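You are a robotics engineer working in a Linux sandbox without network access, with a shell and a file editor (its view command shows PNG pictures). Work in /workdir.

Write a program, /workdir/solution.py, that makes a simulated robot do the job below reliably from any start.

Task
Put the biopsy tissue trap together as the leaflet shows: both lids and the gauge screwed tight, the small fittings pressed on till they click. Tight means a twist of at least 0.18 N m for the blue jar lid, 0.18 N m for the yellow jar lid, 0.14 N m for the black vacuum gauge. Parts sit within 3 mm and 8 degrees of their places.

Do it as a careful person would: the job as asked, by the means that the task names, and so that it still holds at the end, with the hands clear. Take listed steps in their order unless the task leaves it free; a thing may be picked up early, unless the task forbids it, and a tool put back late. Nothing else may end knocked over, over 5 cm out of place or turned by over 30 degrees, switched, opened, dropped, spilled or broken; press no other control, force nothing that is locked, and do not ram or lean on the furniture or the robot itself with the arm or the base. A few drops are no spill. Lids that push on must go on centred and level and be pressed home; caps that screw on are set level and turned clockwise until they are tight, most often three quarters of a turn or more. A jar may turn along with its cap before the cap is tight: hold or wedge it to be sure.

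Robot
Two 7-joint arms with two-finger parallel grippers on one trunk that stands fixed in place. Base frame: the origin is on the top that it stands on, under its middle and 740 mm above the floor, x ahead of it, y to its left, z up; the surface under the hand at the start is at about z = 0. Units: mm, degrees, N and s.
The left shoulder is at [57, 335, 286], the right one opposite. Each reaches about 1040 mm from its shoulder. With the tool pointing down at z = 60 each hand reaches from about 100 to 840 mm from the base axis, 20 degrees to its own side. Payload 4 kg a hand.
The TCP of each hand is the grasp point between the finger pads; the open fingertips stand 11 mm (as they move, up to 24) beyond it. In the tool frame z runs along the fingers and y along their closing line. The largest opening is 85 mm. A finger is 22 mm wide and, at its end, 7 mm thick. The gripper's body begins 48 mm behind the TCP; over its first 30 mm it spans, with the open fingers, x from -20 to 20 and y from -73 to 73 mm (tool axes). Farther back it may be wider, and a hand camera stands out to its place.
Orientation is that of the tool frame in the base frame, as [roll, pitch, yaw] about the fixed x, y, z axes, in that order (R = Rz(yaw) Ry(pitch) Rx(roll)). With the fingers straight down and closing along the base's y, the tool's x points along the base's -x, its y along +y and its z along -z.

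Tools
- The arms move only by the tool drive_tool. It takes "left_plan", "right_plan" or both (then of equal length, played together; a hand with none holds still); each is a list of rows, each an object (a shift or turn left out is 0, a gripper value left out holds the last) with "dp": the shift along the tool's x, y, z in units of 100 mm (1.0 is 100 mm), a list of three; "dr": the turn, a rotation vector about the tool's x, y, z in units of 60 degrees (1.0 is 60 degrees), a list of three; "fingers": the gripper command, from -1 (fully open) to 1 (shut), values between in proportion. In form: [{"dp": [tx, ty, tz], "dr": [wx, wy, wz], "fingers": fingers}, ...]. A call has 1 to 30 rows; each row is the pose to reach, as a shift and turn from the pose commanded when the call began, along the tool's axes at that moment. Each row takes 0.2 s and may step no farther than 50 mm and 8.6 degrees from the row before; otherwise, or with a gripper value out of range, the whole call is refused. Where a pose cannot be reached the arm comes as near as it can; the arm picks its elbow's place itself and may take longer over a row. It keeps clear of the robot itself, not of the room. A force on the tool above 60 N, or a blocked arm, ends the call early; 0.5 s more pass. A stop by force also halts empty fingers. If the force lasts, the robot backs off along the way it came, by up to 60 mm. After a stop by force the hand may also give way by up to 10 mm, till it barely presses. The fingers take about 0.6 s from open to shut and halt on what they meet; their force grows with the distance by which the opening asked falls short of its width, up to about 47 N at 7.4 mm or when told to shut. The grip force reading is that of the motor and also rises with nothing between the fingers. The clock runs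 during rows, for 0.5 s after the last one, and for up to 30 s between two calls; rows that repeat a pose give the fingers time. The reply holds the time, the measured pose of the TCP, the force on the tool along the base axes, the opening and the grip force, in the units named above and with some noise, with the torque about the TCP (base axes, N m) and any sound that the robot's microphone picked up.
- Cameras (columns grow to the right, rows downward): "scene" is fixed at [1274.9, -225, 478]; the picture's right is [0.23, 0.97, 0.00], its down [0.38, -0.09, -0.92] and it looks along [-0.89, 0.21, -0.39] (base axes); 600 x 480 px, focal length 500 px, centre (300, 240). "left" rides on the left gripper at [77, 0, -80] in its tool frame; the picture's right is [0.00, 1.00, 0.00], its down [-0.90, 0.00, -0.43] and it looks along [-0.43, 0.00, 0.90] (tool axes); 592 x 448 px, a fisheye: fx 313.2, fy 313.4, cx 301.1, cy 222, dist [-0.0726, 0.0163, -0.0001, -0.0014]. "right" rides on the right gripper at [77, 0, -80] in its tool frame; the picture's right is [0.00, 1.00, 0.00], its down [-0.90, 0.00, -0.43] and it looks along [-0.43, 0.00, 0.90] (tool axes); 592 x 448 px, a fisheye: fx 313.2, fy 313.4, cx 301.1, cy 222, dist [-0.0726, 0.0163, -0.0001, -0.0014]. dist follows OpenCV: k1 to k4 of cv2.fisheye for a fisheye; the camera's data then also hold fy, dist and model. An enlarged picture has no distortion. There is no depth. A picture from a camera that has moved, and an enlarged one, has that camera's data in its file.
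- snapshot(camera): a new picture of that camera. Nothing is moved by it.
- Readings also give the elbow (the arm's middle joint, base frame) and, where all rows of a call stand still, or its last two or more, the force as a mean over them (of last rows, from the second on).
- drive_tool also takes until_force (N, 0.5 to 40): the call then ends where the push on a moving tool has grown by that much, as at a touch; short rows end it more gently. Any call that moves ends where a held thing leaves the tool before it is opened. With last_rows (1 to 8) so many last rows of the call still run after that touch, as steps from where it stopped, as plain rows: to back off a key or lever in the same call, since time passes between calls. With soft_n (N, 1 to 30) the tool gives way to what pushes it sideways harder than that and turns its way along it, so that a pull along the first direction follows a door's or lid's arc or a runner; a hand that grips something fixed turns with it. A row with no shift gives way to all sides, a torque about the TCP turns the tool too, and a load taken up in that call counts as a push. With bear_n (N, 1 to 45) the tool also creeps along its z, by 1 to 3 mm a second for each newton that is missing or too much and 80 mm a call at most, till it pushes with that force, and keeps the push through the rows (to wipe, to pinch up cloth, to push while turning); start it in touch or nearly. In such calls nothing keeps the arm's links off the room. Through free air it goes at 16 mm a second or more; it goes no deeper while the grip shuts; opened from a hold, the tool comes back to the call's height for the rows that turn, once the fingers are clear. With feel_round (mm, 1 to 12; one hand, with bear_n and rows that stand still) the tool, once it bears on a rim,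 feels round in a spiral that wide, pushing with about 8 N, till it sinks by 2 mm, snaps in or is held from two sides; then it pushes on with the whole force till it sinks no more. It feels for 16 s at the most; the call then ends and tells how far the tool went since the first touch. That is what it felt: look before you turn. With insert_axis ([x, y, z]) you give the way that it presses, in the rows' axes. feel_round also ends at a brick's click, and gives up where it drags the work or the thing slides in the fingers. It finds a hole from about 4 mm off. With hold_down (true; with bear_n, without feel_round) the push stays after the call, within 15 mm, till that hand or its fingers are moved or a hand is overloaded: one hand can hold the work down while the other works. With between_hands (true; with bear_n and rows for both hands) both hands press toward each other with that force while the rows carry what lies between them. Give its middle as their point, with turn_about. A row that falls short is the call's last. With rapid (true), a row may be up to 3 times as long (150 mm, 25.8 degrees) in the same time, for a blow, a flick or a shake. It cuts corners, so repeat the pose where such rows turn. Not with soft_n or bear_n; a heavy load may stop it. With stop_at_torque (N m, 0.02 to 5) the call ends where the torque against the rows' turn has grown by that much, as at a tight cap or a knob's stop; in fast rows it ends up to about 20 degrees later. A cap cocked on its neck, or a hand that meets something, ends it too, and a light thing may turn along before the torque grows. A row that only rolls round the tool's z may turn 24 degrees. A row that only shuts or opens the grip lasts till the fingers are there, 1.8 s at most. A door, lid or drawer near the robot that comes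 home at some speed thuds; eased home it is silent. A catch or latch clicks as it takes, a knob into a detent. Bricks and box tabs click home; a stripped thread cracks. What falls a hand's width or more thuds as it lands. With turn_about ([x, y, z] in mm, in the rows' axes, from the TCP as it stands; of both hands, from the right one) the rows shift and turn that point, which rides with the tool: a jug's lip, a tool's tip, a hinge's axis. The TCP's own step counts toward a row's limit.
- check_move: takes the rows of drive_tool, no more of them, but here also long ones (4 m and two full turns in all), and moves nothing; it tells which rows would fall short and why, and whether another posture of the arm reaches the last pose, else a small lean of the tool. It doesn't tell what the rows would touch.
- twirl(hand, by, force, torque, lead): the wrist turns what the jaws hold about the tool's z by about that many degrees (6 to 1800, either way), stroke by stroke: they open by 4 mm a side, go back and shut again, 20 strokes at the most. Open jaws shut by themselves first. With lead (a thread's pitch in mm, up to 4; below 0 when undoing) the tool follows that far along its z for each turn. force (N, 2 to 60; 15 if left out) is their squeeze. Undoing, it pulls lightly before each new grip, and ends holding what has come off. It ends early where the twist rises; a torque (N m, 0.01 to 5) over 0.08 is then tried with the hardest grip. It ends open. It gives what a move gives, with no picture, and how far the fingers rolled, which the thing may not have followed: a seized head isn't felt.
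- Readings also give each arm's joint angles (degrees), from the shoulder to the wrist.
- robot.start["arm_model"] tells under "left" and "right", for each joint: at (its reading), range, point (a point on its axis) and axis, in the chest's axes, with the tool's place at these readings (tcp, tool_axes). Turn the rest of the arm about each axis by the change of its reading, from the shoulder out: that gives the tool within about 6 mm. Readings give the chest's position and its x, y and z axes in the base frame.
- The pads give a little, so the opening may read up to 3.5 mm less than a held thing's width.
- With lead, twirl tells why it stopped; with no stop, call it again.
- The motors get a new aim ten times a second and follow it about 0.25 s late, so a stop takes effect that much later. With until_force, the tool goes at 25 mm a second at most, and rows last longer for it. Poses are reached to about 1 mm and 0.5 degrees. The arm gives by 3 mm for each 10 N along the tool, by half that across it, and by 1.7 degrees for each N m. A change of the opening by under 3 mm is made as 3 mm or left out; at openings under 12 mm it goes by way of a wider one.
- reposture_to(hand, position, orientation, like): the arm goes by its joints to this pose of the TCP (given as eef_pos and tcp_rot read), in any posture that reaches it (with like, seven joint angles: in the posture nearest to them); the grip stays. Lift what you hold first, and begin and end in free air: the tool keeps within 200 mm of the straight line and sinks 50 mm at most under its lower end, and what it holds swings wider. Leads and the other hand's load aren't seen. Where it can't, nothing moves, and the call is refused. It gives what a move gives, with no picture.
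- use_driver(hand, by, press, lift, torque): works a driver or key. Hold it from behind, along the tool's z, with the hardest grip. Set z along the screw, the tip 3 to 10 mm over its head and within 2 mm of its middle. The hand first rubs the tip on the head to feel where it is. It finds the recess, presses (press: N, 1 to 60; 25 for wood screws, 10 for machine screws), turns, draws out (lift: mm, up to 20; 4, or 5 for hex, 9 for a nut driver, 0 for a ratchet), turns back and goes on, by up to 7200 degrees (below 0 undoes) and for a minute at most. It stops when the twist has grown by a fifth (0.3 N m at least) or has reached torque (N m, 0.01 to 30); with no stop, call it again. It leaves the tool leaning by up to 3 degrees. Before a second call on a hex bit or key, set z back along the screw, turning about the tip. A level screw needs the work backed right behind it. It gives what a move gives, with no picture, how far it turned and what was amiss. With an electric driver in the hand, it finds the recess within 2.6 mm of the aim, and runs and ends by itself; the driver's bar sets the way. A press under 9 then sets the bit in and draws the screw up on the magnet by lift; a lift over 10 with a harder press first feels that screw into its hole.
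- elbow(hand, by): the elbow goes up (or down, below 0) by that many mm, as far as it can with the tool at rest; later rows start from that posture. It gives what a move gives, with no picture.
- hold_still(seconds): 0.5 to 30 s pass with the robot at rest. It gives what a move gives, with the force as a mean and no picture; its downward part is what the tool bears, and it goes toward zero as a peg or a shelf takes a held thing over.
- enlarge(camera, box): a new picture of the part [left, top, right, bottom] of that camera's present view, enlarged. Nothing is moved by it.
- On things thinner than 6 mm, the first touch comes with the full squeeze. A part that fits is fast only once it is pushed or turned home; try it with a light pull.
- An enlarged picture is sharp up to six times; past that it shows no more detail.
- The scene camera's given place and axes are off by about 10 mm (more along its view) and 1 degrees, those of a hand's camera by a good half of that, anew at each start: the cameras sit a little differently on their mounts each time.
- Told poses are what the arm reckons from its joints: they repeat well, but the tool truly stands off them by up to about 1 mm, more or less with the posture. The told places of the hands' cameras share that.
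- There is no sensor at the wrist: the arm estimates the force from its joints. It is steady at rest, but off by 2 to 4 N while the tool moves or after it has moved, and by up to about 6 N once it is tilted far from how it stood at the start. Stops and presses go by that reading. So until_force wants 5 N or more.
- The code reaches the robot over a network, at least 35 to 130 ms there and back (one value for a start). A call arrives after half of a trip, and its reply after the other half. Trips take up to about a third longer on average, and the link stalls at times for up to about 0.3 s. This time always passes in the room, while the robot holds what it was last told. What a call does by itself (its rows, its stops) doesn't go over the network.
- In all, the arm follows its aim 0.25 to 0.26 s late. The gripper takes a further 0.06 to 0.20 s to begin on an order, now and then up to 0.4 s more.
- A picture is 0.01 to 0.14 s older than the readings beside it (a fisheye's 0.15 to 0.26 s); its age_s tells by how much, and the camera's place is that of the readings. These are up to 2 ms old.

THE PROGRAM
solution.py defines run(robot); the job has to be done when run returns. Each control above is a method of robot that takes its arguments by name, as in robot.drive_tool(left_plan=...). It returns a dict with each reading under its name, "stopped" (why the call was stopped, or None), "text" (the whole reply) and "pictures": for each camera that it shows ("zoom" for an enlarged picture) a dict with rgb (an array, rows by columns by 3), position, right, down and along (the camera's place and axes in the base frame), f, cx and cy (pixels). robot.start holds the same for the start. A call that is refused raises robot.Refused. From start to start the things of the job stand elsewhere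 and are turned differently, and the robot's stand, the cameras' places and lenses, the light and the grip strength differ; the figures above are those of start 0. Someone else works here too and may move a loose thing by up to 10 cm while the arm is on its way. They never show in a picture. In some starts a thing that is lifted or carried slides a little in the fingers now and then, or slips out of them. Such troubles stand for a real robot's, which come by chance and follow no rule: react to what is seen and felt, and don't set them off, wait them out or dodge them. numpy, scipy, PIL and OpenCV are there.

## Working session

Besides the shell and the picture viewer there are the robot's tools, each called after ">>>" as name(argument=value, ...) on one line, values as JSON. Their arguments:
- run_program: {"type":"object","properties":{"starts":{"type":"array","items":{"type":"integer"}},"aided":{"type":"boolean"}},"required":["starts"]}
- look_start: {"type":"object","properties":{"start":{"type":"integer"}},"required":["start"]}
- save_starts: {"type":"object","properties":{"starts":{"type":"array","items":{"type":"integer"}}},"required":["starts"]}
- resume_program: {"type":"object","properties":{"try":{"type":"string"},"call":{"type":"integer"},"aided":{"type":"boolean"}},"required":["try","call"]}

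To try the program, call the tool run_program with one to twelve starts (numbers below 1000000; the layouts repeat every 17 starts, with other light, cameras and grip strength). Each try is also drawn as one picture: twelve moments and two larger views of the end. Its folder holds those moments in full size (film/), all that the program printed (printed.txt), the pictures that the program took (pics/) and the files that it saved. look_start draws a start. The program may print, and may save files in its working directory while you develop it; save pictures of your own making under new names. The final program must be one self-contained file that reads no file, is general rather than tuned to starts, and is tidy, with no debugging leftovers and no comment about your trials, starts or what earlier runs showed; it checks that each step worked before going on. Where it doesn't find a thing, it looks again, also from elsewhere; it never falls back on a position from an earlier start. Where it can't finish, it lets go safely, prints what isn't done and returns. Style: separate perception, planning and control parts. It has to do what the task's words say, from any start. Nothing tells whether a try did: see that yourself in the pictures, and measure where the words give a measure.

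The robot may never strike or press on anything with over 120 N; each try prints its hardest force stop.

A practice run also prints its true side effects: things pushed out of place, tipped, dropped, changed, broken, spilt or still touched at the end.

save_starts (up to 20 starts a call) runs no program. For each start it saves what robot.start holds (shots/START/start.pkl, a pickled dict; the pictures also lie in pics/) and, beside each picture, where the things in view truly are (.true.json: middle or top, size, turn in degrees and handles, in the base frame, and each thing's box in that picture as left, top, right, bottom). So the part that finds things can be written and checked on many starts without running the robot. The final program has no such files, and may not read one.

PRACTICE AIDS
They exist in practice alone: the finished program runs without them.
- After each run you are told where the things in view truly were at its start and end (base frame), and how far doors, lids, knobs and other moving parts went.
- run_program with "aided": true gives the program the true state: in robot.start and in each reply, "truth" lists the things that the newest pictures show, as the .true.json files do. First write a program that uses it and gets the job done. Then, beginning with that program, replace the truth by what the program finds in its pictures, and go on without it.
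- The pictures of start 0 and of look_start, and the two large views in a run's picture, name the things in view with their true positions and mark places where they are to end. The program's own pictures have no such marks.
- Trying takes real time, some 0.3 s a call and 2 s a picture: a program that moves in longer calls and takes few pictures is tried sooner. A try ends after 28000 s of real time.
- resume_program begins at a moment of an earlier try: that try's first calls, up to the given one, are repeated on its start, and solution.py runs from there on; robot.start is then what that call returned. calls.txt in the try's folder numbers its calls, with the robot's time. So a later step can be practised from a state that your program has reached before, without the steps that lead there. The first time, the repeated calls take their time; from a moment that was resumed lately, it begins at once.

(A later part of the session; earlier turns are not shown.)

```bash
cd /workdir && cat src/e_control.py src/z_debug.py
```

```text
# ======================================================================================
# Control
# ======================================================================================

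class Slipped(Trouble):
    """The held part has left the fingers."""


class Link:
    """The connection to the robot: its latest readings and the sounds heard so far."""

    def __init__(self, robot):
        self.robot, self.readings, self.sounds = robot, dict(robot.start), []

    def call(self, tool, **arguments):
        try:
            reply = getattr(self.robot, tool)(**arguments)
        except self.robot.Refused as refusal:
            raise Trouble(f"{tool} was refused: {refusal}") from refusal
        self.readings.update(reply)
        self.sounds += [line for line in reply["text"].splitlines() if line.startswith("heard")]
        return reply

    def clicked_since(self, mark):
        return any("snap" in sound or "click" in sound for sound in self.sounds[mark:])


class Arm:
    """One arm with its gripper and its camera."""

    def __init__(self, link, name, side):
        self.link, self.name, self.side = link, name, side
        self.camera = Camera()
        self.lens = Picture(link.robot.start["pictures"][name], Camera())
        self.lens_at = self.pose.inverse @ self.lens.told
        self.aim = self.pose  # the pose that the arm was last told to take
        self.part, self.held = None, None  # what it holds, and its pose in the tool's frame
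        self.width = 0.0  # the opening at its last grip

    def reading(self, key):
        return self.link.readings[f"{self.name}_{key}"]

    @property
    def pose(self):
        angles = Rotation.from_euler("xyz", self.reading("tcp_rot"), degrees=True)
        return Pose(angles.as_matrix(), self.reading("eef_pos"))

    @property
    def opening(self):
        return float(np.clip(self.reading("opening"), 0, OPEN))

    @property
    def yaw(self):
        return yaw_and_lean(self.pose)[0]

    @property
    def load(self):
        """The points of what it holds, in the tool's frame."""
        return self.part and self.held @ self.part.shape.points

    def _drive(self, rows, **options):
        """Plays rows; gives why they ended early, or None."""
        stop = self.link.call("drive_tool", **{f"{self.name}_plan": rows}, **options)["stopped"]
        if self.part and ("left the tool" in (stop or "") or self.opening < self.width - 6):
            self.aim = self.pose
            raise Slipped(f"the {self.part.name} slipped out of the fingers")
        return stop

    def _row(self, pose):
        step = self.aim.inverse @ pose
        return {"dp": (step.p / 100).tolist(), "dr": (turn_of(step.R) / 60).tolist()}

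    def follow(self, poses, stride=40.0, opening=None, **options):
        """Moves through poses in rows at most a stride long; gives why it stopped, or None."""
        dense = []
        for start, end in zip([self.aim] + poses, poses):
            change = turn_of(start.R.T @ end.R)
            count = int(np.ceil(max(norm(end.p - start.p) / stride, norm(change) / 7.5, 1e-9)))
            dense += [Pose(start.R @ turn(*share * change), start.p + share * (end.p - start.p))
                      for share in np.arange(1, count + 1) / count]
        for first in range(0, len(dense), 30):
            chunk = dense[first:first + 30]
            rows = [self._row(pose) for pose in chunk]
            if opening is not None:
                rows[0]["fingers"] = 1 - 2 * opening / OPEN
            stop, reached = self._drive(rows, **options), self.pose
            miss, twist = reached.p - chunk[-1].p, turn_of(reached.R @ chunk[-1].R.T)
            # The aim is not reported; while the arm runs free it is pulled toward the readings.
            self.aim = reached if stop or norm(miss) > 3 else Pose(
                turn(*0.35 * twist) @ chunk[-1].R, chunk[-1].p + 0.35 * miss)
            if stop:
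                return stop
        return None

    def move(self, poses, stride=40.0, opening=None):
        """Moves through free air and comes to rest."""
        stop = self.follow(poses + poses[-1:], stride, opening)
        if stop:
            raise Trouble(f"the {self.name} hand was stopped on its way: {stop}")
        if norm(self.pose.p - poses[-1].p) > 5:
            raise Trouble(f"the {self.name} hand fell short of its goal")

    def centre(self, pose, within=0.35):
        """Comes down onto a pose, again if need be, till the hand is right over it."""
        for _ in range(4):
            self.move([pose])
            if norm((self.pose.p - pose.p)[:2]) < within:
                return
            self.move([pose.raised(3)])
        self.move([pose])

    def feel(self, pose, force=6.0, stride=3.0):
        """Moves slowly toward a pose; True if it meets something first."""
        return self.follow([pose], stride, until_force=force) is not None

    def set_fingers(self, opening):
        self._drive([{"fingers": 1 - 2 * float(opening) / OPEN}] * 2)

    def grip(self, part, width):
        self.set_fingers(0)
        self.width = self.opening
        if not width - 5 < self.opening < width + 2.5:
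            raise Trouble(f"the fingers shut to {self.opening:.0f} mm on the {part.name}")

    def release(self, opening):
        self.part = self.held = None
        self.set_fingers(opening)

    def bear(self, force, rows=4, more=0.0):
        """Pushes along the tool with a force that is `more` above the last one."""
        # Pushing makes the arm creep away from its shoulder; this leans it back.
        inward = self.pose.R.T @ unit((shoulder(self.side) - self.pose.p) * [1, 1, 0])
        self._drive([{"dp": (inward * 0.06 * more / 100).tolist()}] * rows, bear_n=force)
        self.aim = self.pose

    def feel_round(self, force, radius):
        """Pushes straight down and feels round for the hole or the pin under the held part."""
        self._drive([{}] * 3, bear_n=force, feel_round=radius,
                    insert_axis=(self.pose.R.T @ -UP).tolist())
        self.bear(2)

    def roll(self, angle, stride, **options):
        """Turns the tool about its axis; gives how far it went and whether it was stopped."""
        before, count = self.reading("joint angles")[6], int(np.ceil(abs(angle) / stride))
        rows = [{"dr": [0, 0, float(angle * k / count / 60)]} for k in range(1, count + 1)]
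        start = self.pose
        stop = self._drive(rows, **options)
        self.aim = self.pose
        went = turn_of(start.R.T @ self.pose.R)[2]
        guess = np.sign(angle) * abs(self.reading("joint angles")[6] - before)
        return guess + wrap(went - guess), stop is not None

    def lift_elbow(self):
        """Brings the elbow back up if it has sunk."""
        if self.reading("elbow")[2] < posture(self.side, self.pose)[1][2] - 25:
            self.link.call("elbow", hand=self.name, by=400)

    def reposture(self, pose):
        angles = Rotation.from_matrix(pose.R).as_euler("xyz", degrees=True)
        self.link.call("reposture_to", hand=self.name, position=pose.p.tolist(),
                       orientation=angles.tolist(), like=posture(self.side, pose)[0].tolist())
        self.aim = self.pose

    def _picture(self, data, screens):
        own = [(block, self.pose) for block in finger_blocks(self.opening)]
        return Picture(data, self.camera, own + list(screens))

    def snapshot(self, screens=()):
        data = self.link.call("snapshot", camera=self.name)["pictures"][self.name]
        return self._picture(data, screens)

    def enlarge(self, box, screens=()):
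        box = [float(edge) for edge in box]
        data = self.link.call("enlarge", camera=self.name, box=box)["pictures"]["zoom"]
        return self._picture(data, screens)

    def panorama(self, screens=()):
        """A picture, and the two halves of its free part enlarged."""
        halves = [self.enlarge([left, 30, left + 230, 260], screens) for left in (70, 300)]
        return [self.snapshot(screens)] + halves

    def zoom(self, points, margin, screens=()):
        """An enlarged picture of some points and a margin around them."""
        local = (self.pose @ self.lens_at @ self.camera.mount).inverse @ points
        pixels, size = self.lens.pixels(local), np.array(self.lens.rgb.shape[1::-1])
        half = np.ptp(pixels, axis=0).max() / 2 + margin * self.lens.focal[0] / norm(local).mean()
        half = np.clip(half, 40, 0.4 * size.min())
        middle = np.clip((pixels.min(0) + pixels.max(0)) / 2, half, size - half)
        return self.enlarge(np.r_[middle - half, middle + half], screens)


# ---- development only ----
import pickle, time, os, functools
np.set_printoptions(precision=1, suppress=True, linewidth=200)
RESUME = None
LOG = open("log.txt", "w", buffering=1)
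STATE = dict(calls=0, job=None, truth={}, shots=0)
def say(*a, loud=False):
    j = STATE["job"]; line = f"[{STATE['calls']} {j.link.readings.get('clock', 0):.0f}] " + " ".join(str(x) for x in a)
    LOG.write(line + "\n")
    if loud: print(line)
def flat(x):
    if isinstance(x, Pose): return ("Pose", x.R, x.p)
    if isinstance(x, dict): return {k: flat(v) for k, v in x.items()}
    if isinstance(x, list): return [flat(v) for v in x]
    return x
def unflat(x):
    if isinstance(x, tuple) and len(x) == 3 and isinstance(x[0], str) and x[0] == "Pose": return Pose(x[1], x[2])
    if isinstance(x, dict): return {k: unflat(v) for k, v in x.items()}
    if isinstance(x, list): return [unflat(v) for v in x]
    return x
def hook(owner, name):
    def deco(f):
        old = getattr(owner, name) if not isinstance(owner, dict) else owner[name]
        new = functools.wraps(old)(lambda *a, **k: f(old, *a, **k))
        owner.__setitem__(name, new) if isinstance(owner, dict) else setattr(owner, name, new)
    return deco
def true_of(name):
    c = [t for n, t in STATE["truth"].items() if all(w in n for w in name.split()) and not (name == "float" and "cage" in n)]
    return c[0] if c else None
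def versus(part, pose):
    t = true_of(part.name)
    return f"err {pose @ (0, 0, part.shape.height / 2) - t['centre']} tilt {pose.tilt:.1f}/{t['tilt']}" if t and pose else ""
def shot(tag, pic, items):
    im = np.ascontiguousarray(pic.rgb[..., ::-1]).copy()
    for (shape, pose), col in zip(items, [(255, 0, 255), (0, 255, 255), (0, 0, 255), (255, 255, 0)]):
        if pose is None: continue
        pts = seen_outline(shape, pose, pic, max(.4, 4 / pic.scale(pose.p)))[0]
        for u in (pic.project(pose @ pts) + .5).astype(int):
            if 0 <= u[0] < im.shape[1] - 1 and 0 <= u[1] < im.shape[0] - 1: im[u[1]:u[1] + 1, u[0]:u[0] + 2] = col
    cv2.imwrite(f"o{STATE['calls']:04d}_{tag.replace(' ', '_')}.jpg", im, [1, 88])
@hook(Link, "call")
def _(old, self, tool, **k):
    STATE["calls"] += 1
    r = old(self, tool, **k)
    for t in r.get("truth") or []: STATE["truth"][t["name"]] = t
    if tool == "drive_tool":
        h = "left" if "left_plan" in k else "right"
        extra = [l[:110] for l in r["text"].split("\n") if not l.startswith(("clock", "left_", "right_", "chest")) and "joints allow" not in l]
        say("   ", h[0], len(k[h + "_plan"]), {a: b for a, b in k.items() if "plan" not in a and a != "insert_axis"} or "", np.array(r[h + "_eef_pos"]), "F", np.array(r[h + "_ft_force"]), "Mz", r[h + "_moment"][2], "op", r[h + "_opening"], *extra)
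    return r
@hook(Arm, "centre")
def _(old, self, pose, *a):
    n = STATE["calls"]; old(self, pose, *a); say("centre", STATE["calls"] - n, np.round(self.pose.p - pose.p, 2).tolist(), "rot", turn_of(self.pose.R @ pose.R.T))
@hook(Scene, "check_part")
def _(old, self, part, picture, anew):
    before = self.loose[part.name]; ok = old(self, part, picture, anew); pose = self.loose[part.name]
    say("check_part", part.name, ok, f"{match(part.shape, pose, [picture], 1.0)[0]:.2f}", "moved", pose.p - before.p, versus(part, pose))
    shot("look " + part.name, picture, [(part.shape, pose)]); return ok
@hook(Scene, "check_stand")
def _(old, self, pictures, **k):
    before = self.stand; ok = old(self, pictures, **k)
    views = [p.behind(self.things(["stand", "trays"])) for p in pictures]
    say("check_stand", ok, f"{match(STAND, self.stand, views, 1.0)[0]:.2f}", self.stand.p, f"yaw {bearing(self.stand.R[:, 0]):.1f}", "moved", self.stand.p - before.p); return ok
@hook(Scene, "read_part")
def _(old, self, part, pictures, near=None, *a):
    old(self, part, pictures, near, *a); pose = self.loose.get(part.name)
    say("read_part", part.name, near, pose and pose.p, versus(part, pose), loud=near is not None or pose is None)
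@hook(globals(), "find_held")
def _(old, part, tool, held, picture):
    s, pose = old(part, tool, held, picture); new = tool.inverse @ pose
    say("held", part.name, f"{s:.2f}", "foot", new.p, "moved", new.p - held.p, "rot", turn_of(new.R @ held.R.T), versus(part, pose))
    shot("held " + part.name, picture, [(part.shape, pose)]); return s, pose
@hook(Scene, "seat_for")
def _(old, self, part, spin, picture):
    seat = old(self, part, spin, picture); say("seat", part.name, self.stand.inverse @ seat.p - part.seat)
    c = [(PARTS[n].shape, (self.stand @ self.mounted[n]).shifted((seat.p - (self.stand @ self.mounted[n]).p) * [1, 1, 0] * (len(part.carriers) == 1))) for n in part.carriers]
    shot("seat " + part.name, picture, [(STAND, self.stand)] + c); return seat
@hook(Scene, "find_mounted")
def _(old, self, part, picture):
    s, pose = old(self, part, picture); say("mounted", part.name, f"{s:.2f}", pose and self.stand.inverse @ pose.p - part.seat, versus(part, pose))
    shot("mounted " + part.name, picture, [(part.shape, pose)]); return s, pose
@hook(Job, "insert")
def _(old, self, part, seat, feel_round):
    ok = old(self, part, seat, feel_round); a = self.arm; d = (a.pose @ a.held).p - seat.p
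    say("insert", part.name, ok, "foot-seat", d, "F", np.array(a.reading("ft_force")), loud=not ok); return ok
@hook(Job, "stroke")
def _(old, self, part, start, angle, push, *a, **k):
    r = old(self, part, start, angle, push, *a, **k); say("stroke", part.name, f"{angle:.0f} at {push}: {r[0]:.0f}", r[1]); return r
@hook(Job, "take")
def _(old, self, part, grip):
    y, l = yaw_and_lean(grip.pose); say("take", part.name, self.arm.name, f"yaw {y:.0f} lean {norm(l):.0f} op {grip.opening}", grip.then and f"then {grip.then.tilt:.0f}"); old(self, part, grip)
@hook(Job, "recover")
def _(old, self, trouble):
    say("TROUBLE", trouble); print(f"   at call {STATE['calls']}"); old(self, trouble)
@hook(Job, "complete")
def _(old, self, part):
    if RESUME and part.name in STATE["skip"]: return True
    pickle.dump(flat(dict(scene=vars(self.scene), side=self.arm.side, calls=STATE["calls"], cams={s: vars(a.camera) for s, a in self.arms.items()},
        aims={s: a.aim for s, a in self.arms.items()}, start=STATE["start"])), open(f"state_{list(PARTS).index(part.name):02d}.pkl", "wb"))
    say("=====", part.name, f"real {time.time() - STATE['t0']:.0f}"); return old(self, part)
@hook(Job, "survey")
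def _(old, self):
    if not RESUME: old(self)
    for a in self.arms.values(): say("mount", a.name, a.camera.mount.p, turn_of(a.camera.mount.R), a.camera.gain)
@hook(Job, "take_stations")
def _(old, self):
    if not RESUME: old(self)
def run(robot):
    STATE["t0"] = time.time()
    if RESUME:
        d = unflat(pickle.load(open(RESUME, "rb"))); now = dict(robot.start); STATE["start"] = d["start"]
        class Proxy:
            start = d["start"]
            def __getattr__(self, k): return getattr(robot, k)
        job = Job(Proxy()); vars(job.scene).update(d["scene"]); job.arm = job.arms[d["side"]]; STATE["calls"] = d["calls"]
        job.link.readings.update(robot.hold_still(seconds=0.5)); STATE["calls"] += 1
        for s, a in job.arms.items(): vars(a.camera).update(d["cams"][s]); a.aim = d["aims"][s]
        STATE["skip"] = list(PARTS)[:int(RESUME[-6:-4])]
    else:
        STATE["start"] = {k: v for k, v in robot.start.items()}; job = Job(robot)
    STATE["job"] = job
    undone = job.run()
    say("END undone", undone, f"real {time.time() - STATE['t0']:.0f}", loud=True)
```

```bash
cd /workdir && cat src/a_geometry.py src/b_models.py
```

```text
"""Puts the biopsy tissue trap together with a two-armed robot.

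The file has five parts: geometry, models of the things, perception, planning and control,
followed by the job that ties them together. Units are mm, degrees and N throughout.
"""
from copy import copy
from dataclasses import dataclass
from functools import cached_property

import cv2
import numpy as np
from scipy.optimize import least_squares
from scipy.spatial import ConvexHull, cKDTree
from scipy.spatial.transform import Rotation


class Trouble(Exception):
    """A step did not work out; it may be tried again."""


# ======================================================================================
# Geometry
# ======================================================================================

UP = np.array([0.0, 0.0, 1.0])


def turn(x=0.0, y=0.0, z=0.0):
    """The rotation matrix of a rotation vector."""
    return Rotation.from_rotvec([x, y, z], degrees=True).as_matrix()


def turn_of(matrix):
    """The rotation vector of a rotation matrix."""
    return Rotation.from_matrix(matrix).as_rotvec(degrees=True)


def wrap(angle):
    return (angle + 180.0) % 360.0 - 180.0


def norm(vectors):
    return np.linalg.norm(vectors, axis=-1)


def unit(vectors):
    return vectors / (norm(vectors)[..., None] + 1e-12)


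def bearing(vector):
    """The direction of a vector as seen from above."""
    return np.degrees(np.arctan2(vector[1], vector[0]))


def heading(angle):
    """The level unit vector with that bearing."""
    return turn(z=angle)[:, 0]


def lattice(*axes):
    """All combinations of the values on the axes, one per row."""
    return np.stack(np.meshgrid(*axes, indexing="ij"), -1).reshape(-1, len(axes)).astype(float)


def spread(low, high, step):
    """The middles of equal pieces, at most a step long, that fill an interval."""
    count = max(1, int(np.ceil((high - low) / step)))
    return low + (high - low) * (np.arange(count) + 0.5) / count


class Pose:
    """A rigid placement with rotation R and position p; `@` applies it to poses or points."""

    def __init__(self, R=None, p=(0, 0, 0)):
        self.R = np.eye(3) if R is None else np.array(R, float)
        self.p = np.array(p, float)

    def __matmul__(self, other):
        if isinstance(other, Pose):
            return Pose(self.R @ other.R, self.R @ other.p + self.p)
        return np.asarray(other, float) @ self.R.T + self.p

    @property
    def inverse(self):
        return Pose(self.R.T, -self.R.T @ self.p)

    @property
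    def axis(self):
        return self.R[:, 2]

    @property
    def tilt(self):
        """The angle between the z axis and the vertical."""
        return np.degrees(np.arccos(np.clip(self.R[2, 2], -1, 1)))

    def shifted(self, shift):
        return Pose(self.R, self.p + shift)

    def raised(self, height):
        return self.shifted(height * UP)

    def turned(self, rotation, about):
        """This pose, turned about a point of the outer frame."""
        return Pose(rotation @ self.R, about + rotation @ (self.p - about))

    def nudged(self, change, about=(0, 0, 0)):
        """This pose after a shift and a turn (six numbers) in its own axes."""
        return self @ Pose().turned(turn(*change[3:]), np.array(about, float)).shifted(change[:3])


class Lathe:
    """A solid of revolution; its profile lists (radius, height, colour of the next stretch)."""

    GRAIN = 0.1

    def __init__(self, profile, pose=Pose(), clear=False, smooth=()):
        self.profile = np.array([corner[:2] for corner in profile], float)
        self.colours = [corner[2] if len(corner) > 2 else None for corner in profile]
        self.pose, self.clear = pose, clear
        self.creases = [corner for k, corner in enumerate(self.profile)
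                        if corner[0] > 0 and k not in smooth]

    def stretches(self):
        return zip(self.profile, self.profile[1:], self.colours)

    @staticmethod
    def _swept(radius, height, angle):
        return np.stack(np.broadcast_arrays(
            radius * np.cos(angle), radius * np.sin(angle), height), -1)

    def outline(self, eye, step):
        """Points on the creases and silhouettes seen from the eye, and their directions."""
        eye = self.pose.inverse @ eye
        points, tangents = [np.zeros((0, 3))], [np.zeros((0, 3))]
        for radius, height in self.creases:
            angles = spread(0, 2 * np.pi, min(step / radius, 0.8))
            points.append(self._swept(radius, height, angles))
            tangents.append(self._swept(1, 0, angles + np.pi / 2))
        for (r0, z0), (r1, z1), _ in self.stretches():
            if z1 - z0 < 1.5:
                continue
            slope = (r1 - r0) / (z1 - z0)
            cosine = (r0 + slope * (eye[2] - z0)) / (norm(eye[:2]) + 1e-9)
            heights = spread(z0, z1, step)
            for side in (-1, 1) if abs(cosine) < 1 else ():
                angle = np.arctan2(eye[1], eye[0]) + side * np.arccos(cosine)
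                points.append(self._swept(r0 + slope * (heights - z0), heights, angle))
                tangents.append(self._swept(slope + 0 * heights, 1, angle))
        return self.pose @ np.vstack(points), np.vstack(tangents) @ self.pose.R.T

    def skin(self, step):
        """Patches of surface points, each with its normals and its colour."""
        for start, end, colour in self.stretches():
            along = unit(end - start)
            for way in spread(0, norm(end - start), step):
                radius, height = start + way * along
                angles = spread(0, 2 * np.pi, step / max(radius, 1))
                yield (self.pose @ self._swept(radius, height, angles),
                       self._swept(along[1], -along[0], angles) @ self.pose.R.T, colour)

    @cached_property
    def _section(self):
        corners = np.vstack([self.profile, self.profile[[-1, 0]] * [0, 1] - [1, 0]])
        corners = np.round((corners - [0, self.profile[:, 1].min() - 1]) / self.GRAIN)
        section = np.zeros(corners.max(0)[::-1].astype(int) + 5, np.uint8)
        cv2.fillPoly(section, [corners.astype(np.int32)], 1)
        return cv2.erode(section, np.ones((3, 3))) > 0

    def blocks(self, points, eye):
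        """Whether this solid lies between each point and the eye."""
        points, eye = self.pose.inverse @ points, self.pose.inverse @ eye
        rays, size = unit(eye - points), norm(self.profile).max()
        hidden = (norm(np.cross(points, rays)) < size) & (not self.clear)
        points, rays = points[hidden], rays[hidden]
        first = np.maximum(-(points * rays).sum(1, keepdims=True) - size, 0)
        ways = first + np.r_[np.arange(0.4, 4, 0.5), np.arange(4, 2 * size, 1.8)]
        probes = points[:, None] + rays[:, None] * ways[..., None]
        rows = (probes[..., 2] - self.profile[:, 1].min() + 1) / self.GRAIN + 0.5
        columns = np.hypot(probes[..., 0], probes[..., 1]) / self.GRAIN + 0.5
        height, width = self._section.shape
        hidden[hidden] = self._section[np.clip(rows, 0, height - 1).astype(int),
                                       np.minimum(columns, width - 1).astype(int)].any(1)
        return hidden


class Block:
    """A cuboid, given by its extent along each of its axes."""

    def __init__(self, x, y, z, colour=None, pose=Pose()):
        self.low, self.high = np.sort(np.array([x, y, z], float)).T
        self.colour, self.pose = colour, pose

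    def _grid(self, step, spanned, ends):
        return lattice(*[spread(self.low[k], self.high[k], step) if k in spanned else ends(k)
                         for k in range(3)])

    def outline(self, eye, step):
        edges = [self._grid(step, [k], lambda j: [self.low[j], self.high[j]]) for k in range(3)]
        tangents = np.repeat(self.pose.R.T, [len(edge) for edge in edges], axis=0)
        return self.pose @ np.vstack(edges), tangents

    def skin(self, step):
        for k in range(3):
            for side, end in ((-1, self.low[k]), (1, self.high[k])):
                face = self._grid(step, {0, 1, 2} - {k}, lambda _: [end])
                yield self.pose @ face, face * 0 + side * self.pose.R[:, k], self.colour

    def blocks(self, points, eye):
        points, eye = self.pose.inverse @ points, self.pose.inverse @ eye
        rays = eye - points + 1e-9
        near, far = (self.low + 0.1 - points) / rays, (self.high - 0.1 - points) / rays
        return (np.maximum(np.minimum(near, far).max(-1), 0)
                < np.minimum(np.maximum(near, far).min(-1), 1))


class Shape:
    """A rigid thing made of lathes and blocks. `grain` is the spacing of its sample points."""

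    def __init__(self, *solids, grain=2.5):
        self.solids, self.grain = solids, grain
        patches = [patch for solid in solids for patch in solid.skin(grain)]
        self.points = np.vstack([patch[0] for patch in patches])
        self.normals = np.vstack([patch[1] for patch in patches])
        self.colours = np.concatenate([[patch[2] or ""] * len(patch[0]) for patch in patches])
        self.middle = (self.points.min(0) + self.points.max(0)) / 2
        self.height = self.points[:, 2].max()
        self.radius = norm(self.points - self.middle).max()

    def blocks(self, points, eye):
        return np.any([solid.blocks(points, eye) for solid in self.solids], axis=0)

    def outline(self, eye, step):
        """The edge points that the shape does not hide itself, and their directions."""
        points, tangents = map(np.vstack, zip(*[s.outline(eye, step) for s in self.solids]))
        shown = ~self.blocks(points, eye)
        return points[shown], tangents[shown]

    def coloured_spots(self, eye, count=90):
        """Some surface points of known colour that face the eye, and their colours."""
        facing = (unit(eye - self.points) * self.normals).sum(1) > 0.35
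        chosen = np.flatnonzero(facing & (self.colours != ""))
        chosen = chosen[::max(1, len(chosen) // count)]
        chosen = chosen[~self.blocks(self.points[chosen], eye)]
        return self.points[chosen], self.colours[chosen]


# ======================================================================================
# Models of the things
# ======================================================================================

TRAY_HALF = np.array([110.0, 140.0])
TRAY_FLOOR, TRAY_RIM = 4.0, 12.0
STUD_Y, STUD_TOP, BAR_TOP = -46.0, 31.0, 22.0
BLUE_X, YELLOW_X, RING_Y = -42.0, 42.0, 30.0
BARB_X, GAUGE_X, KNOB_X, SILENCER_X = -78.0, -30.0, 30.0, 76.0


def socket(radius, colour):
    """The start of a profile: the underside of a fitting, with its bore."""
    return [(0, 9), (4.2, 9), (4.2, 0, colour), (radius, 0, colour)]


def spigot(foot, top, colour, radius=4.0):
    """The end of a profile: a pin with a bevelled tip."""
    return [(radius, foot, colour), (radius, top - 1, colour), (radius - 1, top, colour), (0, top)]


def jar_shape(radius, height):
    wall = [(0, 0), (radius, 0), (radius, height), (radius - 3.3, height)]
    stripes = [Lathe([(radius, z)], clear=True) for z in (21.7, 29.7, 39.0)]
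    return Shape(Lathe(wall, clear=True), *stripes, grain=3.0)


def cup_shape(radius, inside, height, colour):
    return Shape(Lathe([(0, 0, colour), (radius, 0), (radius, height - 8, colour),
                        (radius, height, colour), (inside, height, colour),
                        (inside, height - 15), (inside, 3), (0, 3)], smooth=(2, 5)), grain=3.0)


def lid_shape(radius, colour):
    return Shape(Lathe([(0, 18), (radius - 2.7, 18), (radius - 2.7, 0, colour), (radius, 0, colour),
                        (radius, 20.5, colour), (radius - 1.5, 22, colour)]
                       + spigot(22, 31, colour)))


def pipe_shape():
    def tube(start, end):
        along = np.subtract(end, start).astype(float)
        lean = turn(x=-np.degrees(np.arctan2(along[1], along[2])))
        return Lathe([(0, 0), (6, 0, "grey"), (6, norm(along)), (0, norm(along))],
                     Pose(lean, start), smooth=(1, 2))

    solids = [tube((0, -35, 34), (0, 35, 34))]
    for side in (-1, 1):
        solids += [Lathe(socket(8.5, "grey") + [(8.5, 16, "grey"), (6, 16), (0, 16)],
                         Pose(p=(0, 42 * side, 0))),
                   tube((0, 42 * side, 16), (0, 42 * side, 28)),
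                   tube((0, 41 * side, 29), (0, 37 * side, 33))]
    return Shape(*solids)


def stand_shape(colours):
    solids = [Block((-100, 100), (-66, 66), (0, 6)), Block((-94, 94), (-59.3, -32.8), (6, BAR_TOP))]
    for x, outside, colour in zip((BLUE_X, YELLOW_X), (29.95, 24.9), colours):
        inside = outside - 4.38
        solids.append(Lathe([(inside, 6), (outside, 6, colour), (outside, 22, colour),
                             (inside + 1.5, 22, colour), (inside, 20.5, colour), (inside, 6)],
                            Pose(p=(x, RING_Y, 0)), smooth=(5,)))
    for x, radius in ((BARB_X, 4), (GAUGE_X, 3), (KNOB_X, 4), (SILENCER_X, 4)):
        solids.append(Lathe(spigot(BAR_TOP, STUD_TOP, None, radius), Pose(p=(x, STUD_Y, 0))))
    return Shape(*solids, grain=3.0)


EMPTY_STAND = stand_shape(("blue", "yellow"))
STAND = stand_shape((None, None))  # the jars hide the colours of its rings
TRAY = Shape(*[Block((side * 107, side * 110), (-128, 128), (3, TRAY_RIM)) for side in (-1, 1)],
             *[Block((-98, 98), (side * 137, side * 140), (3, TRAY_RIM)) for side in (-1, 1)],
             *[Block((-9, 9), (0, 3), (3, TRAY_RIM), pose=Pose(turn(z=-45 * a * b), (103 * a, 133 * b, 0)))
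               for a in (-1, 1) for b in (-1, 1)], grain=4.0)
SHOULDER = np.array([60.0, 330.0, 285.8])
# The robot's own mast and the two columns that carry its arms.
TRUNK = Shape(Lathe([(47, 0), (47, 47), (40, 50), (32, 84)]), Block((-95, 66), (-25, 25), (84, 105)),
              Block((-60, 14), (-13, 13), (105, 500)),
              *[Lathe([(47, 0), (47, 330), (0, 330)], Pose(p=SHOULDER * [1, side, 0]))
                for side in (-1, 1)], grain=6.0)
TRUNK_SCREENS = [Block((-95, 66), (-40, 40), (0, 105)), Block((-60, 14), (-13, 13), (105, 500)),
                 Block((13, 107), (283, 377), (0, 400)), Block((13, 107), (-283, -377), (0, 400))]
LEAFLET = Shape(Block((-210, 210), (-96, 96), (0, 3)),
                Block((-210, 210), (0, 4), (0, 300), "grey", Pose(turn(x=-30), (0, -96, 5))),
                grain=6.0)


@dataclass(eq=False)
class Part:
    """A part of the trap and how it is mounted."""

    name: str
    shape: Shape
    colour: str          # what to look for first; "" for glass and mirror metal
    seat: tuple          # its foot on the finished trap, in the stand's frame
    joint: str           # "drop", "screw" or "press"
    entry: float         # the height of the rim or pin that its foot has to pass
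    width: float         # between the fingers
    tips: float          # how far over its foot the fingertips hold it
    waist: float         # where along its axis it is held while it lies
    carriers: tuple = () # the parts that it sits in or on, if not the stand itself
    round: bool = True   # whether it looks the same from all sides
    travel: float = 0.0  # how far it sinks as it is screwed or pressed home
    turns: float = 0.0   # the turns of its thread

    @cached_property
    def lowest(self):
        """The height of its foot where the fingers let go of it."""
        if self.joint == "drop":
            return max(self.seat[2], self.entry + 1.5 - self.tips)
        return self.seat[2] + self.travel

    @cached_property
    def core(self):
        """A point within the part."""
        return np.array([0, 0, self.shape.height / 2 if self.round else self.waist])

    @cached_property
    def rests(self):
        """The poses in which it can rest on a level top at height 0, its core over the origin."""
        tilts = [0.0, 90.0]
        if self.round:
            profile = self.shape.solids[0].profile
            section = np.vstack([profile, profile * [-1, 1]])
            hull = ConvexHull(section)
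            tilts = []
            for ends, (across, along, _) in zip(section[hull.simplices], hull.equations):
                span = np.sort((ends - self.core[1:]) @ [-along, across])
                if across > -1e-6 and span[1] - span[0] > 7 and span[0] < 3 and span[1] > -6:
                    tilts.append(np.degrees(np.arctan2(abs(across), -along)))
        poses = [Pose(turn(y=tilt)) @ Pose(p=-self.core) for tilt in sorted(tilts)]
        return [pose.raised(-(pose @ self.shape.points)[:, 2].min()) for pose in poses]


BLUE, YELLOW = (BLUE_X, RING_Y), (YELLOW_X, RING_Y)
PARTS = {part.name: part for part in (
    Part("collecting jar", jar_shape(25, 70), "", (*BLUE, 6), "drop", 22, 50, 44, 45),
    Part("overflow jar", jar_shape(20, 56), "", (*YELLOW, 6), "drop", 22, 40, 32, 35),
    Part("tissue basket", cup_shape(21, 18.6, 75, "green"), "green", (*BLUE, 10), "drop",
         76, 42, 62, 50, ("collecting jar",)),
    Part("float cage", cup_shape(16, 13.3, 61, "grey"), "grey", (*YELLOW, 10), "drop",
         62, 32, 48, 40, ("overflow jar",)),
    Part("float", Shape(Lathe([(0, 0, "orange"), (10, 0, "orange"), (12, 2, "orange"),
                               (12, 25, "orange"), (9, 28, "orange"), (0, 28)])),
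         "orange", (*YELLOW, 14), "drop", 71, 24, 17, 16, ("float cage",)),
    Part("blue lid", lid_shape(28, "blue"), "blue", (*BLUE, 67.7), "screw",
         76, 56, 6, 13, ("collecting jar",), travel=6.3, turns=1.5),
    Part("yellow lid", lid_shape(23, "yellow"), "yellow", (*YELLOW, 53.7), "screw",
         62, 46, 6, 13, ("overflow jar",), travel=6.3, turns=1.5),
    Part("check valve", Shape(Lathe(socket(9, "purple") + [(9, 21.2, "purple"), (8.2, 22, "purple")]
                                    + spigot(22, 33, "purple")), grain=2.0),
         "purple", (*BLUE, 90), "press", 99, 18, 7, 12, ("blue lid",), travel=1.0),
    Part("air filter", Shape(Lathe(socket(9, "grey") + [
        (9, 14, "grey"), (16, 14, "grey"), (18, 16), (18, 18, "green"), (18, 22), (18, 24, "grey"),
        (16, 26, "grey"), (9, 26, "grey"), (9, 36, "grey")] + spigot(36, 47, "grey"))),
         "grey", (*YELLOW, 76), "press", 85, 36, 12, 20, ("yellow lid",), travel=1.0),
    Part("link pipe", pipe_shape(), "grey", (0, RING_Y, 112), "drop",
         123, 12, 26, 34, ("check valve", "air filter"), round=False),
    Part("vacuum gauge", Shape(Lathe(socket(10, None) + [
        (10, 13), (19, 13, "black"), (19, 24.6), (17.2, 26, "grey"), (0, 26)])),
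         "grey", (GAUGE_X, STUD_Y, BAR_TOP), "screw", STUD_TOP, 38, 11, 19, travel=3.0, turns=3.0),
    Part("hose barb", Shape(Lathe(socket(9, None) + [
        (9, 13), (8.2, 14), (3.8, 14), (3.8, 22.5), (5.6, 22.5), (3.8, 32), (0, 32)]), grain=2.0),
         "", (BARB_X, STUD_Y, BAR_TOP), "press", STUD_TOP, 18, 3, 9, travel=1.0),
    Part("regulator knob", Shape(Lathe(socket(13, "red") + [(13, 17, "red"), (12, 18, "red"),
                                                            (0, 18)])),
         "red", (KNOB_X, STUD_Y, BAR_TOP), "press", STUD_TOP, 26, 5, 10, travel=1.0),
    Part("silencer", Shape(Lathe(socket(9, "brass") + [
        (9, 12), (7.6, 12, "brass"), (7.5, 26, "brass"), (5.5, 28, "brass"), (0, 28)]), grain=2.0),
         "brass", (SILENCER_X, STUD_Y, BAR_TOP), "press", STUD_TOP, 18, 3, 11, travel=1.0),
)}
```

```bash
cd /workdir && sed -n 1,330p src/c_perception.py
```

```text
# ======================================================================================
# Perception
# ======================================================================================

SURE, LIKELY = 0.5, 0.25  # scores of a match that needs no rival, and of one worth believing
TABLE_RGB = np.array([136.0, 170.0, 158.0])
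# Ranges of hue and of saturation, once the table's colour is balanced to TABLE_RGB.
HUES = {"red": (-18, 11, 0.35, 1), "orange": (11, 33, 0.4, 1), "brass": (31, 70, 0.4, 1),
        "yellow": (38, 66, 0.35, 1), "green": (90, 162, 0.42, 1), "tray": (168, 200, 0.36, 1),
        "blue": (204, 245, 0.28, 1), "purple": (248, 305, 0.28, 1), "table": (95, 190, 0.1, 0.36)}


def sample(image, pixels):
    """The image's values at an array of (column, row) pairs; zero outside the image."""
    flat = pixels.reshape(-1, 2).astype(np.float32)
    padded = np.pad(flat, ((0, 256 - len(flat) % 256), (0, 0))).reshape(-1, 256, 2)
    values = cv2.remap(image, padded, None, cv2.INTER_LINEAR).reshape(-1, *image.shape[2:])
    return values[:len(flat)].reshape(pixels.shape[:-1] + image.shape[2:])


class Camera:
    """What has been learnt about a hand's camera: the error of its mount and its colour gain."""

    def __init__(self):
        self.mount, self.gain = Pose(), np.ones(3)

    def balance(self, pictures):
        """Sets the gain from the commonest pale green in the pictures, which is the table."""
        rgb = np.vstack([cv2.blur(p.rgb, (5, 5))[::6, ::6].reshape(-1, 3) for p in pictures]) + 1.0
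        red, blue = np.log(rgb[:, [0, 2]] / rgb[:, [1]]).T
        pale_green = (np.abs(red + blue + 0.32) < 0.2) & (red > -0.6)
        if pale_green.mean() > 0.02:
            self.gain = TABLE_RGB / np.median(rgb[pale_green], axis=0)


class Picture:
    """A picture with its camera's geometry. `screens` are (solid, pose) pairs in its way."""

    def __init__(self, data, camera, screens=()):
        left, _, right = np.linalg.svd(np.transpose([data["right"], data["down"], data["along"]]))
        self.told = Pose(left @ right, data["position"])
        self.rgb, self.camera = np.asarray(data["rgb"]), camera
        self.screens = list(screens) + [(block, Pose()) for block in TRUNK_SCREENS]
        self.focal = np.array([data["f"], data.get("fy", data["f"])], float)
        self.centre = np.array([data["cx"], data["cy"]]) - 0.5
        self.bend = np.r_[1.0, data["dist"]][::-1] if data.get("model") == "fisheye" else None
        self._cache = {}

    @property
    def pose(self):
        return self.told @ self.camera.mount

    def behind(self, screens):
        """The same picture with more things in the way."""
        picture = copy(self)
        picture.screens = self.screens + list(screens)
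        return picture

    def pixels(self, local):
        """The pixels at which points of the camera's frame appear."""
        if self.bend is None:
            return self.centre + self.focal * local[..., :2] / np.maximum(local[..., 2:], 1.0)
        off_axis = np.hypot(local[..., 0], local[..., 1])[..., None] + 1e-9
        angle = np.arctan2(off_axis, local[..., 2:])
        bent = angle * np.polyval(self.bend, angle ** 2)
        return self.centre + self.focal * bent * local[..., :2] / off_axis

    def project(self, points):
        return self.pixels(self.pose.inverse @ points)

    def scale(self, point):
        """Pixels per mm at a point."""
        return self.focal[0] / norm(point - self.pose.p)

    def sees(self, points):
        local = self.pose.inverse @ points
        pixels = self.pixels(local)
        seen = ((pixels > 2) & (pixels < np.array(self.rgb.shape[1::-1]) - 3)).all(-1)
        seen &= local[:, 2] > 0.6 * norm(local)
        for solid, pose in self.screens:
            if seen.any():
                seen[seen] = ~solid.blocks(pose.inverse @ points[seen], pose.inverse @ self.pose.p)
        return seen

    def _kept(self, key, make):
        if key not in self._cache:
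            self._cache[key] = make()
        return self._cache[key]

    def colour(self, name):
        """A mask, 0 or 255, of the pixels with that colour; for "", of those among curved edges."""
        def make():
            if not name:
                field = self._edge_field(0) * (norm(self._edge_field(0)) > 0.3)[..., None]
                mixed = (cv2.GaussianBlur(norm(field), (0, 0), 9)
                         - norm(cv2.GaussianBlur(field, (0, 0), 9)))
                return np.uint8(255 * np.clip(mixed / 0.2, 0, 1))
            rgb = cv2.GaussianBlur(self.rgb.astype(np.float32), (0, 0), 0.8)
            rgb *= (self.camera.gain / 255).astype(np.float32)
            hue, saturation, value = cv2.split(cv2.cvtColor(rgb, cv2.COLOR_RGB2HSV))
            greenish = 1 - (rgb[..., 0] + rgb[..., 2]) / (2 * rgb[..., 1] + 1e-3) > 0.07
            if name == "other":
                mask = (self.colour("table") | self.colour("tray")) == 0
            elif name == "grey":
                mask = ~greenish & (saturation < 0.27) & (value > 0.2)
            elif name == "black":
                mask = value < 0.25
            else:
                low, high, palest, deepest = HUES[name]
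                mask = ((hue - low) % 360 < high - low) & (value > 0.08)
                mask &= (saturation >= palest) & (saturation <= deepest)
                mask &= greenish | (name != "table")
            return np.uint8(255) * mask
        return self._kept(name, make)

    def _soft(self, level):
        """The smoothed picture, halved in size `level` times."""
        if level:
            return self._kept(level, lambda: cv2.pyrDown(self._soft(level - 1)))
        return self._kept(0, lambda: cv2.GaussianBlur(
            np.sqrt(self.rgb.astype(np.float32) / 255), (0, 0), 0.9))

    def _edge_field(self, level):
        """Per pixel, the doubled angle of the edge as a vector no longer than one."""
        def make():
            gx, gy = (cv2.Sobel(self._soft(level), cv2.CV_32F, *order, scale=1 / 8)
                      for order in ((1, 0), (0, 1)))
            xx, xy, yy = ((a * b).sum(-1) for a, b in ((gx, gx), (gx, gy), (gy, gy)))
            return np.dstack([xx - yy, 2 * xy]) / (xx + yy + np.float32(0.011 ** 2))[..., None]
        return self._kept(("edges", level), make)

    def edge_agreement(self, pixels, normals, tolerance):
        """From -1 to 1: whether edges with these normals pass within `tolerance` pixels."""
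        level = int(np.clip(np.round(np.log2(tolerance / 1.3)), 0, 4))
        doubled = np.c_[normals[:, 0] ** 2 - normals[:, 1] ** 2, 2 * normals.prod(1)]
        return (sample(self._edge_field(level), pixels / 2 ** level) * doubled).sum(-1)

    def nearest_edges(self, pixels, normals, reach):
        """How far along each normal the likeliest edge lies, and how clear it is (0 to 1)."""
        level = int(np.clip(np.floor(np.log2(reach / 4.0)), 0, 3))
        reach = max(reach / 2 ** level, 2.0)
        ways = np.arange(-np.ceil(reach) - 1, np.ceil(reach) + 1.01, 0.5)
        line = sample(self._soft(level),
                      pixels[:, None] / 2 ** level + normals[:, None] * ways[:, None])
        slope, ways = norm(line[:, 2:] - line[:, :-2]), ways[2:-2]
        before, here, after = slope[:, :-2], slope[:, 1:-1], slope[:, 2:]
        merit = ((here > before) & (here >= after)) * here / (here + 0.02)
        merit *= np.exp(-0.5 * (ways / (0.8 * reach)) ** 2)
        best = np.arange(len(merit)), merit.argmax(1)
        before, here, after = before[best], here[best], after[best]
        curve = np.minimum(before - 2 * here + after, -1e-6)
        way = ways[best[1]] + np.clip(0.25 * (before - after) / curve, -0.25, 0.25)
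        return way * 2 ** level, (merit[best] > 0) * here ** 2 / (here ** 2 + 0.012 ** 2)


def sharp(pictures):
    """The enlarged ones among some pictures."""
    return [picture for picture in pictures if picture.bend is None]


def seen_outline(shape, pose, picture, step):
    """The visible edge points of a shape, their normals in the picture, and the share in view."""
    points, tangents = shape.outline(pose.inverse @ picture.pose.p, step)
    seen = picture.sees(pose @ points)
    points, tangents = points[seen], tangents[seen]
    run = picture.project(pose @ (points + 0.1 * tangents)) - picture.project(pose @ points)
    return points, unit(run[:, ::-1] * [-1, 1]), seen.mean() if len(seen) else 0.0


def in_view(shape, pose, pictures):
    """The pictures that show a fair part of the shape, the best first."""
    probes = pose @ shape.points[::max(1, len(shape.points) // 24)]
    shares = [picture.sees(probes).mean() for picture in pictures]
    ranks = sorted(range(len(pictures)), key=lambda k: -shares[k] * pictures[k].scale(probes[0]))
    return [pictures[k] for k in ranks if shares[k] > 0.2]


def match(shape, pose, pictures, tolerance, shifts=np.zeros((1, 3))):
    """For each shift of the pose: how well edges and colours agree with the shape, up to 1."""
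    total, weight = np.zeros(len(shifts)), 1e-6
    for picture in pictures:
        points, normals, share = seen_outline(shape, pose, picture, 1.4 * shape.grain)
        if len(points) < 8:
            continue
        pixels = picture.project((pose @ points) + shifts[:, None])
        score = picture.edge_agreement(pixels, normals, tolerance * picture.scale(pose.p)).mean(1)
        spots, colours = shape.coloured_spots(pose.inverse @ picture.pose.p)
        seen = picture.sees(pose @ spots)
        if seen.sum() >= 5:
            pixels, colours = picture.project((pose @ spots[seen]) + shifts[:, None]), colours[seen]
            right = sum(sample(picture.colour(name), pixels[:, colours == name]).sum(1)
                        for name in set(colours)) / (255.0 * len(colours))
            score *= right
        total, weight = total + share * score, weight + share
    odds = 0.75 if pose.tilt > 135 else 1.0
    return odds * total / max(weight, 0.3)


def refine(shape, pose, pictures, slack, reaches=(2.5, 1.8, 1.2, 0.8, 0.5), axes=np.eye(3)):
    """The pose at which the shape's edges fall on those of the pictures.

    `slack` tells how far it may be from the given one: three shifts and three turns, along and
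    about the given axes. Edges are sought within each of `reaches` in turn.
    """
    pivot = Pose(axes, pose @ shape.middle)
    within, x, stiffness = pivot.inverse @ pose, np.zeros(6), 1.0 / np.square(slack)
    for reach in reaches:
        slopes, gaps, weights = [], [], []
        probes = [pivot.nudged(x + 0.01 * probe) @ within for probe in np.eye(6)]
        for picture in pictures:
            points, normals, share = seen_outline(shape, pose, picture, 0.5 * shape.grain)
            if len(points) < 8:
                continue
            scale, pixels = picture.scale(pivot.p), picture.project(pose @ points)
            gap, clarity = picture.nearest_edges(pixels, normals, reach * scale)
            moved = np.array([picture.project(probe @ points) for probe in probes]) - pixels
            slopes.append((moved * normals).sum(-1).T / (0.01 * scale))
            gaps.append(gap / scale)
            weights.append(clarity * 60 * share / len(points) / (0.15 ** 2 + (0.6 / scale) ** 2))
        if not gaps:
            break
        slopes, gaps, weights = map(np.concatenate, (slopes, gaps, weights))
        change = np.zeros(6)
        for _ in range(8):
            trust = weights / (1 + ((slopes @ change - gaps) / max(0.15, reach / 2.5)) ** 2) ** 2
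            change = np.linalg.solve((slopes.T * trust) @ slopes + np.diag(stiffness),
                                     (slopes.T * trust) @ gaps - stiffness * x)
        x = x + change
        pose = pivot.nudged(x) @ within
    return pose


def sweep(shape, poses, pictures, reach, step, keep=3):
    """Tries each pose shifted level by up to `reach`; gives the best few as (score, pose)."""
    ways = np.arange(-(reach // step), reach // step + 1) * step
    shifts, found = lattice(ways, ways, [0]), []
    for pose in poses:
        scores = match(shape, pose, pictures, 0.6 * step, shifts)
        found.append((scores.max(), pose.shifted(shifts[scores.argmax()])))
    return sorted(found, key=lambda entry: -entry[0])[:keep]


def spun(pose, place, angles):
    """The pose turned about the vertical by each angle, then moved from the origin to the place."""
    return [Pose(turn(z=angle), place) @ pose for angle in angles]


class Plan:
    """A grid of cells over the space in front of the robot, as seen from above."""

    CELL = 4.0
    cells = lattice(np.arange(-160, 1000, CELL), np.arange(-700, 700, CELL))
    size = (290, 350)

    @classmethod
    def at(cls, grid, places):
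        """The values of a map at some places."""
        index = np.round((places[..., :2] - cls.cells[0]) / cls.CELL).astype(int)
        return grid[tuple(np.moveaxis(np.clip(index, 0, np.array(cls.size) - 1), -1, 0))]

    @classmethod
    def share(cls, pictures, colours, height, within=None):
        """Per cell, the share of the pictures that show one of the colours at that height.

        With a mask `within`, only its cells count, and only as seen against its other cells.
        """
        within = np.ones(cls.size, bool) if within is None else within
        points = np.c_[cls.cells[within.ravel()], np.full(within.sum(), height)]
        votes, views = np.zeros(len(points)), np.zeros(len(points))
        for picture in pictures:
            eye = picture.pose.p
            seen = cls.at(within, eye + (points - eye) * eye[2] / (eye[2] - height))
            seen[seen] = picture.sees(points[seen])
            pixels = picture.project(points[seen])
            votes[seen] += sum(sample(picture.colour(name), pixels) / 255.0 for name in colours)
            views += seen
        shares = np.zeros(cls.size, np.float32)
        shares[within] = votes / np.maximum(views, 1)
        return shares

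    @classmethod
    def peaks(cls, heat, blur, apart, count):
        """The hottest places of a map, at least `apart` from each other."""
        heat, places = cv2.GaussianBlur(heat, (0, 0), blur / cls.CELL), []
        heat = (heat * (heat >= 0.9 * cv2.dilate(heat, np.ones((5, 5))))).ravel()
        least = max(0.25 * heat.max(), 0.03)
        while len(places) < count and heat.max() > least:
            places.append(cls.cells[heat.argmax()])
            heat[np.abs(cls.cells - places[-1]).max(1) < apart] = 0
        return places

    @classmethod
    def grown(cls, mask, margin):
        return cv2.distanceTransform((~mask).astype(np.uint8), cv2.DIST_L2, 3) <= margin / cls.CELL

    @classmethod
    def patches(cls, mask):
        """The connected patches of a mask as arrays of cell places, the largest first."""
        count, labels = cv2.connectedComponents(mask.astype(np.uint8))
        return sorted((cls.cells[labels.ravel() == k] for k in range(1, count)), key=len)[::-1]

    @classmethod
    def under(cls, points, margin=0.0):
        """The cells within a margin of the convex outline of some points."""
        sides = ConvexHull(np.asarray(points)[:, :2]).equations
        return (cls.cells @ sides[:, :2].T + sides[:, 2] < margin).all(1).reshape(cls.size)


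def level_slack(shift, twist, height=0.05):
    """The slack of a thing that stands on a level top."""
    return [shift, shift, height, 0.02, 0.02, twist]


def best_of(shape, guesses, pictures, slack, reaches, tolerance):
    """Refines each (score, pose) guess and gives the best as (score, pose)."""
    results = [(0.0, None)]
    for _, guess in guesses:
        views = in_view(shape, guess, pictures)[:5]
        pose = refine(shape, guess, views, slack, reaches)
        results.append((match(shape, pose, views, tolerance)[0], pose))
    return max(results, key=lambda result: result[0])


def track(shape, pose, pictures, reach, twist, step=3.0):
    """Finds a large, level thing within a shift of `reach` and a turn of `twist` from a pose."""
    pictures, middle = in_view(shape, pose, pictures)[:5], pose @ shape.middle
    stride = np.degrees(1.5 * step / shape.radius)
    poses = [pose.turned(turn(z=angle), middle) for angle in spread(-twist, twist, stride)]
```

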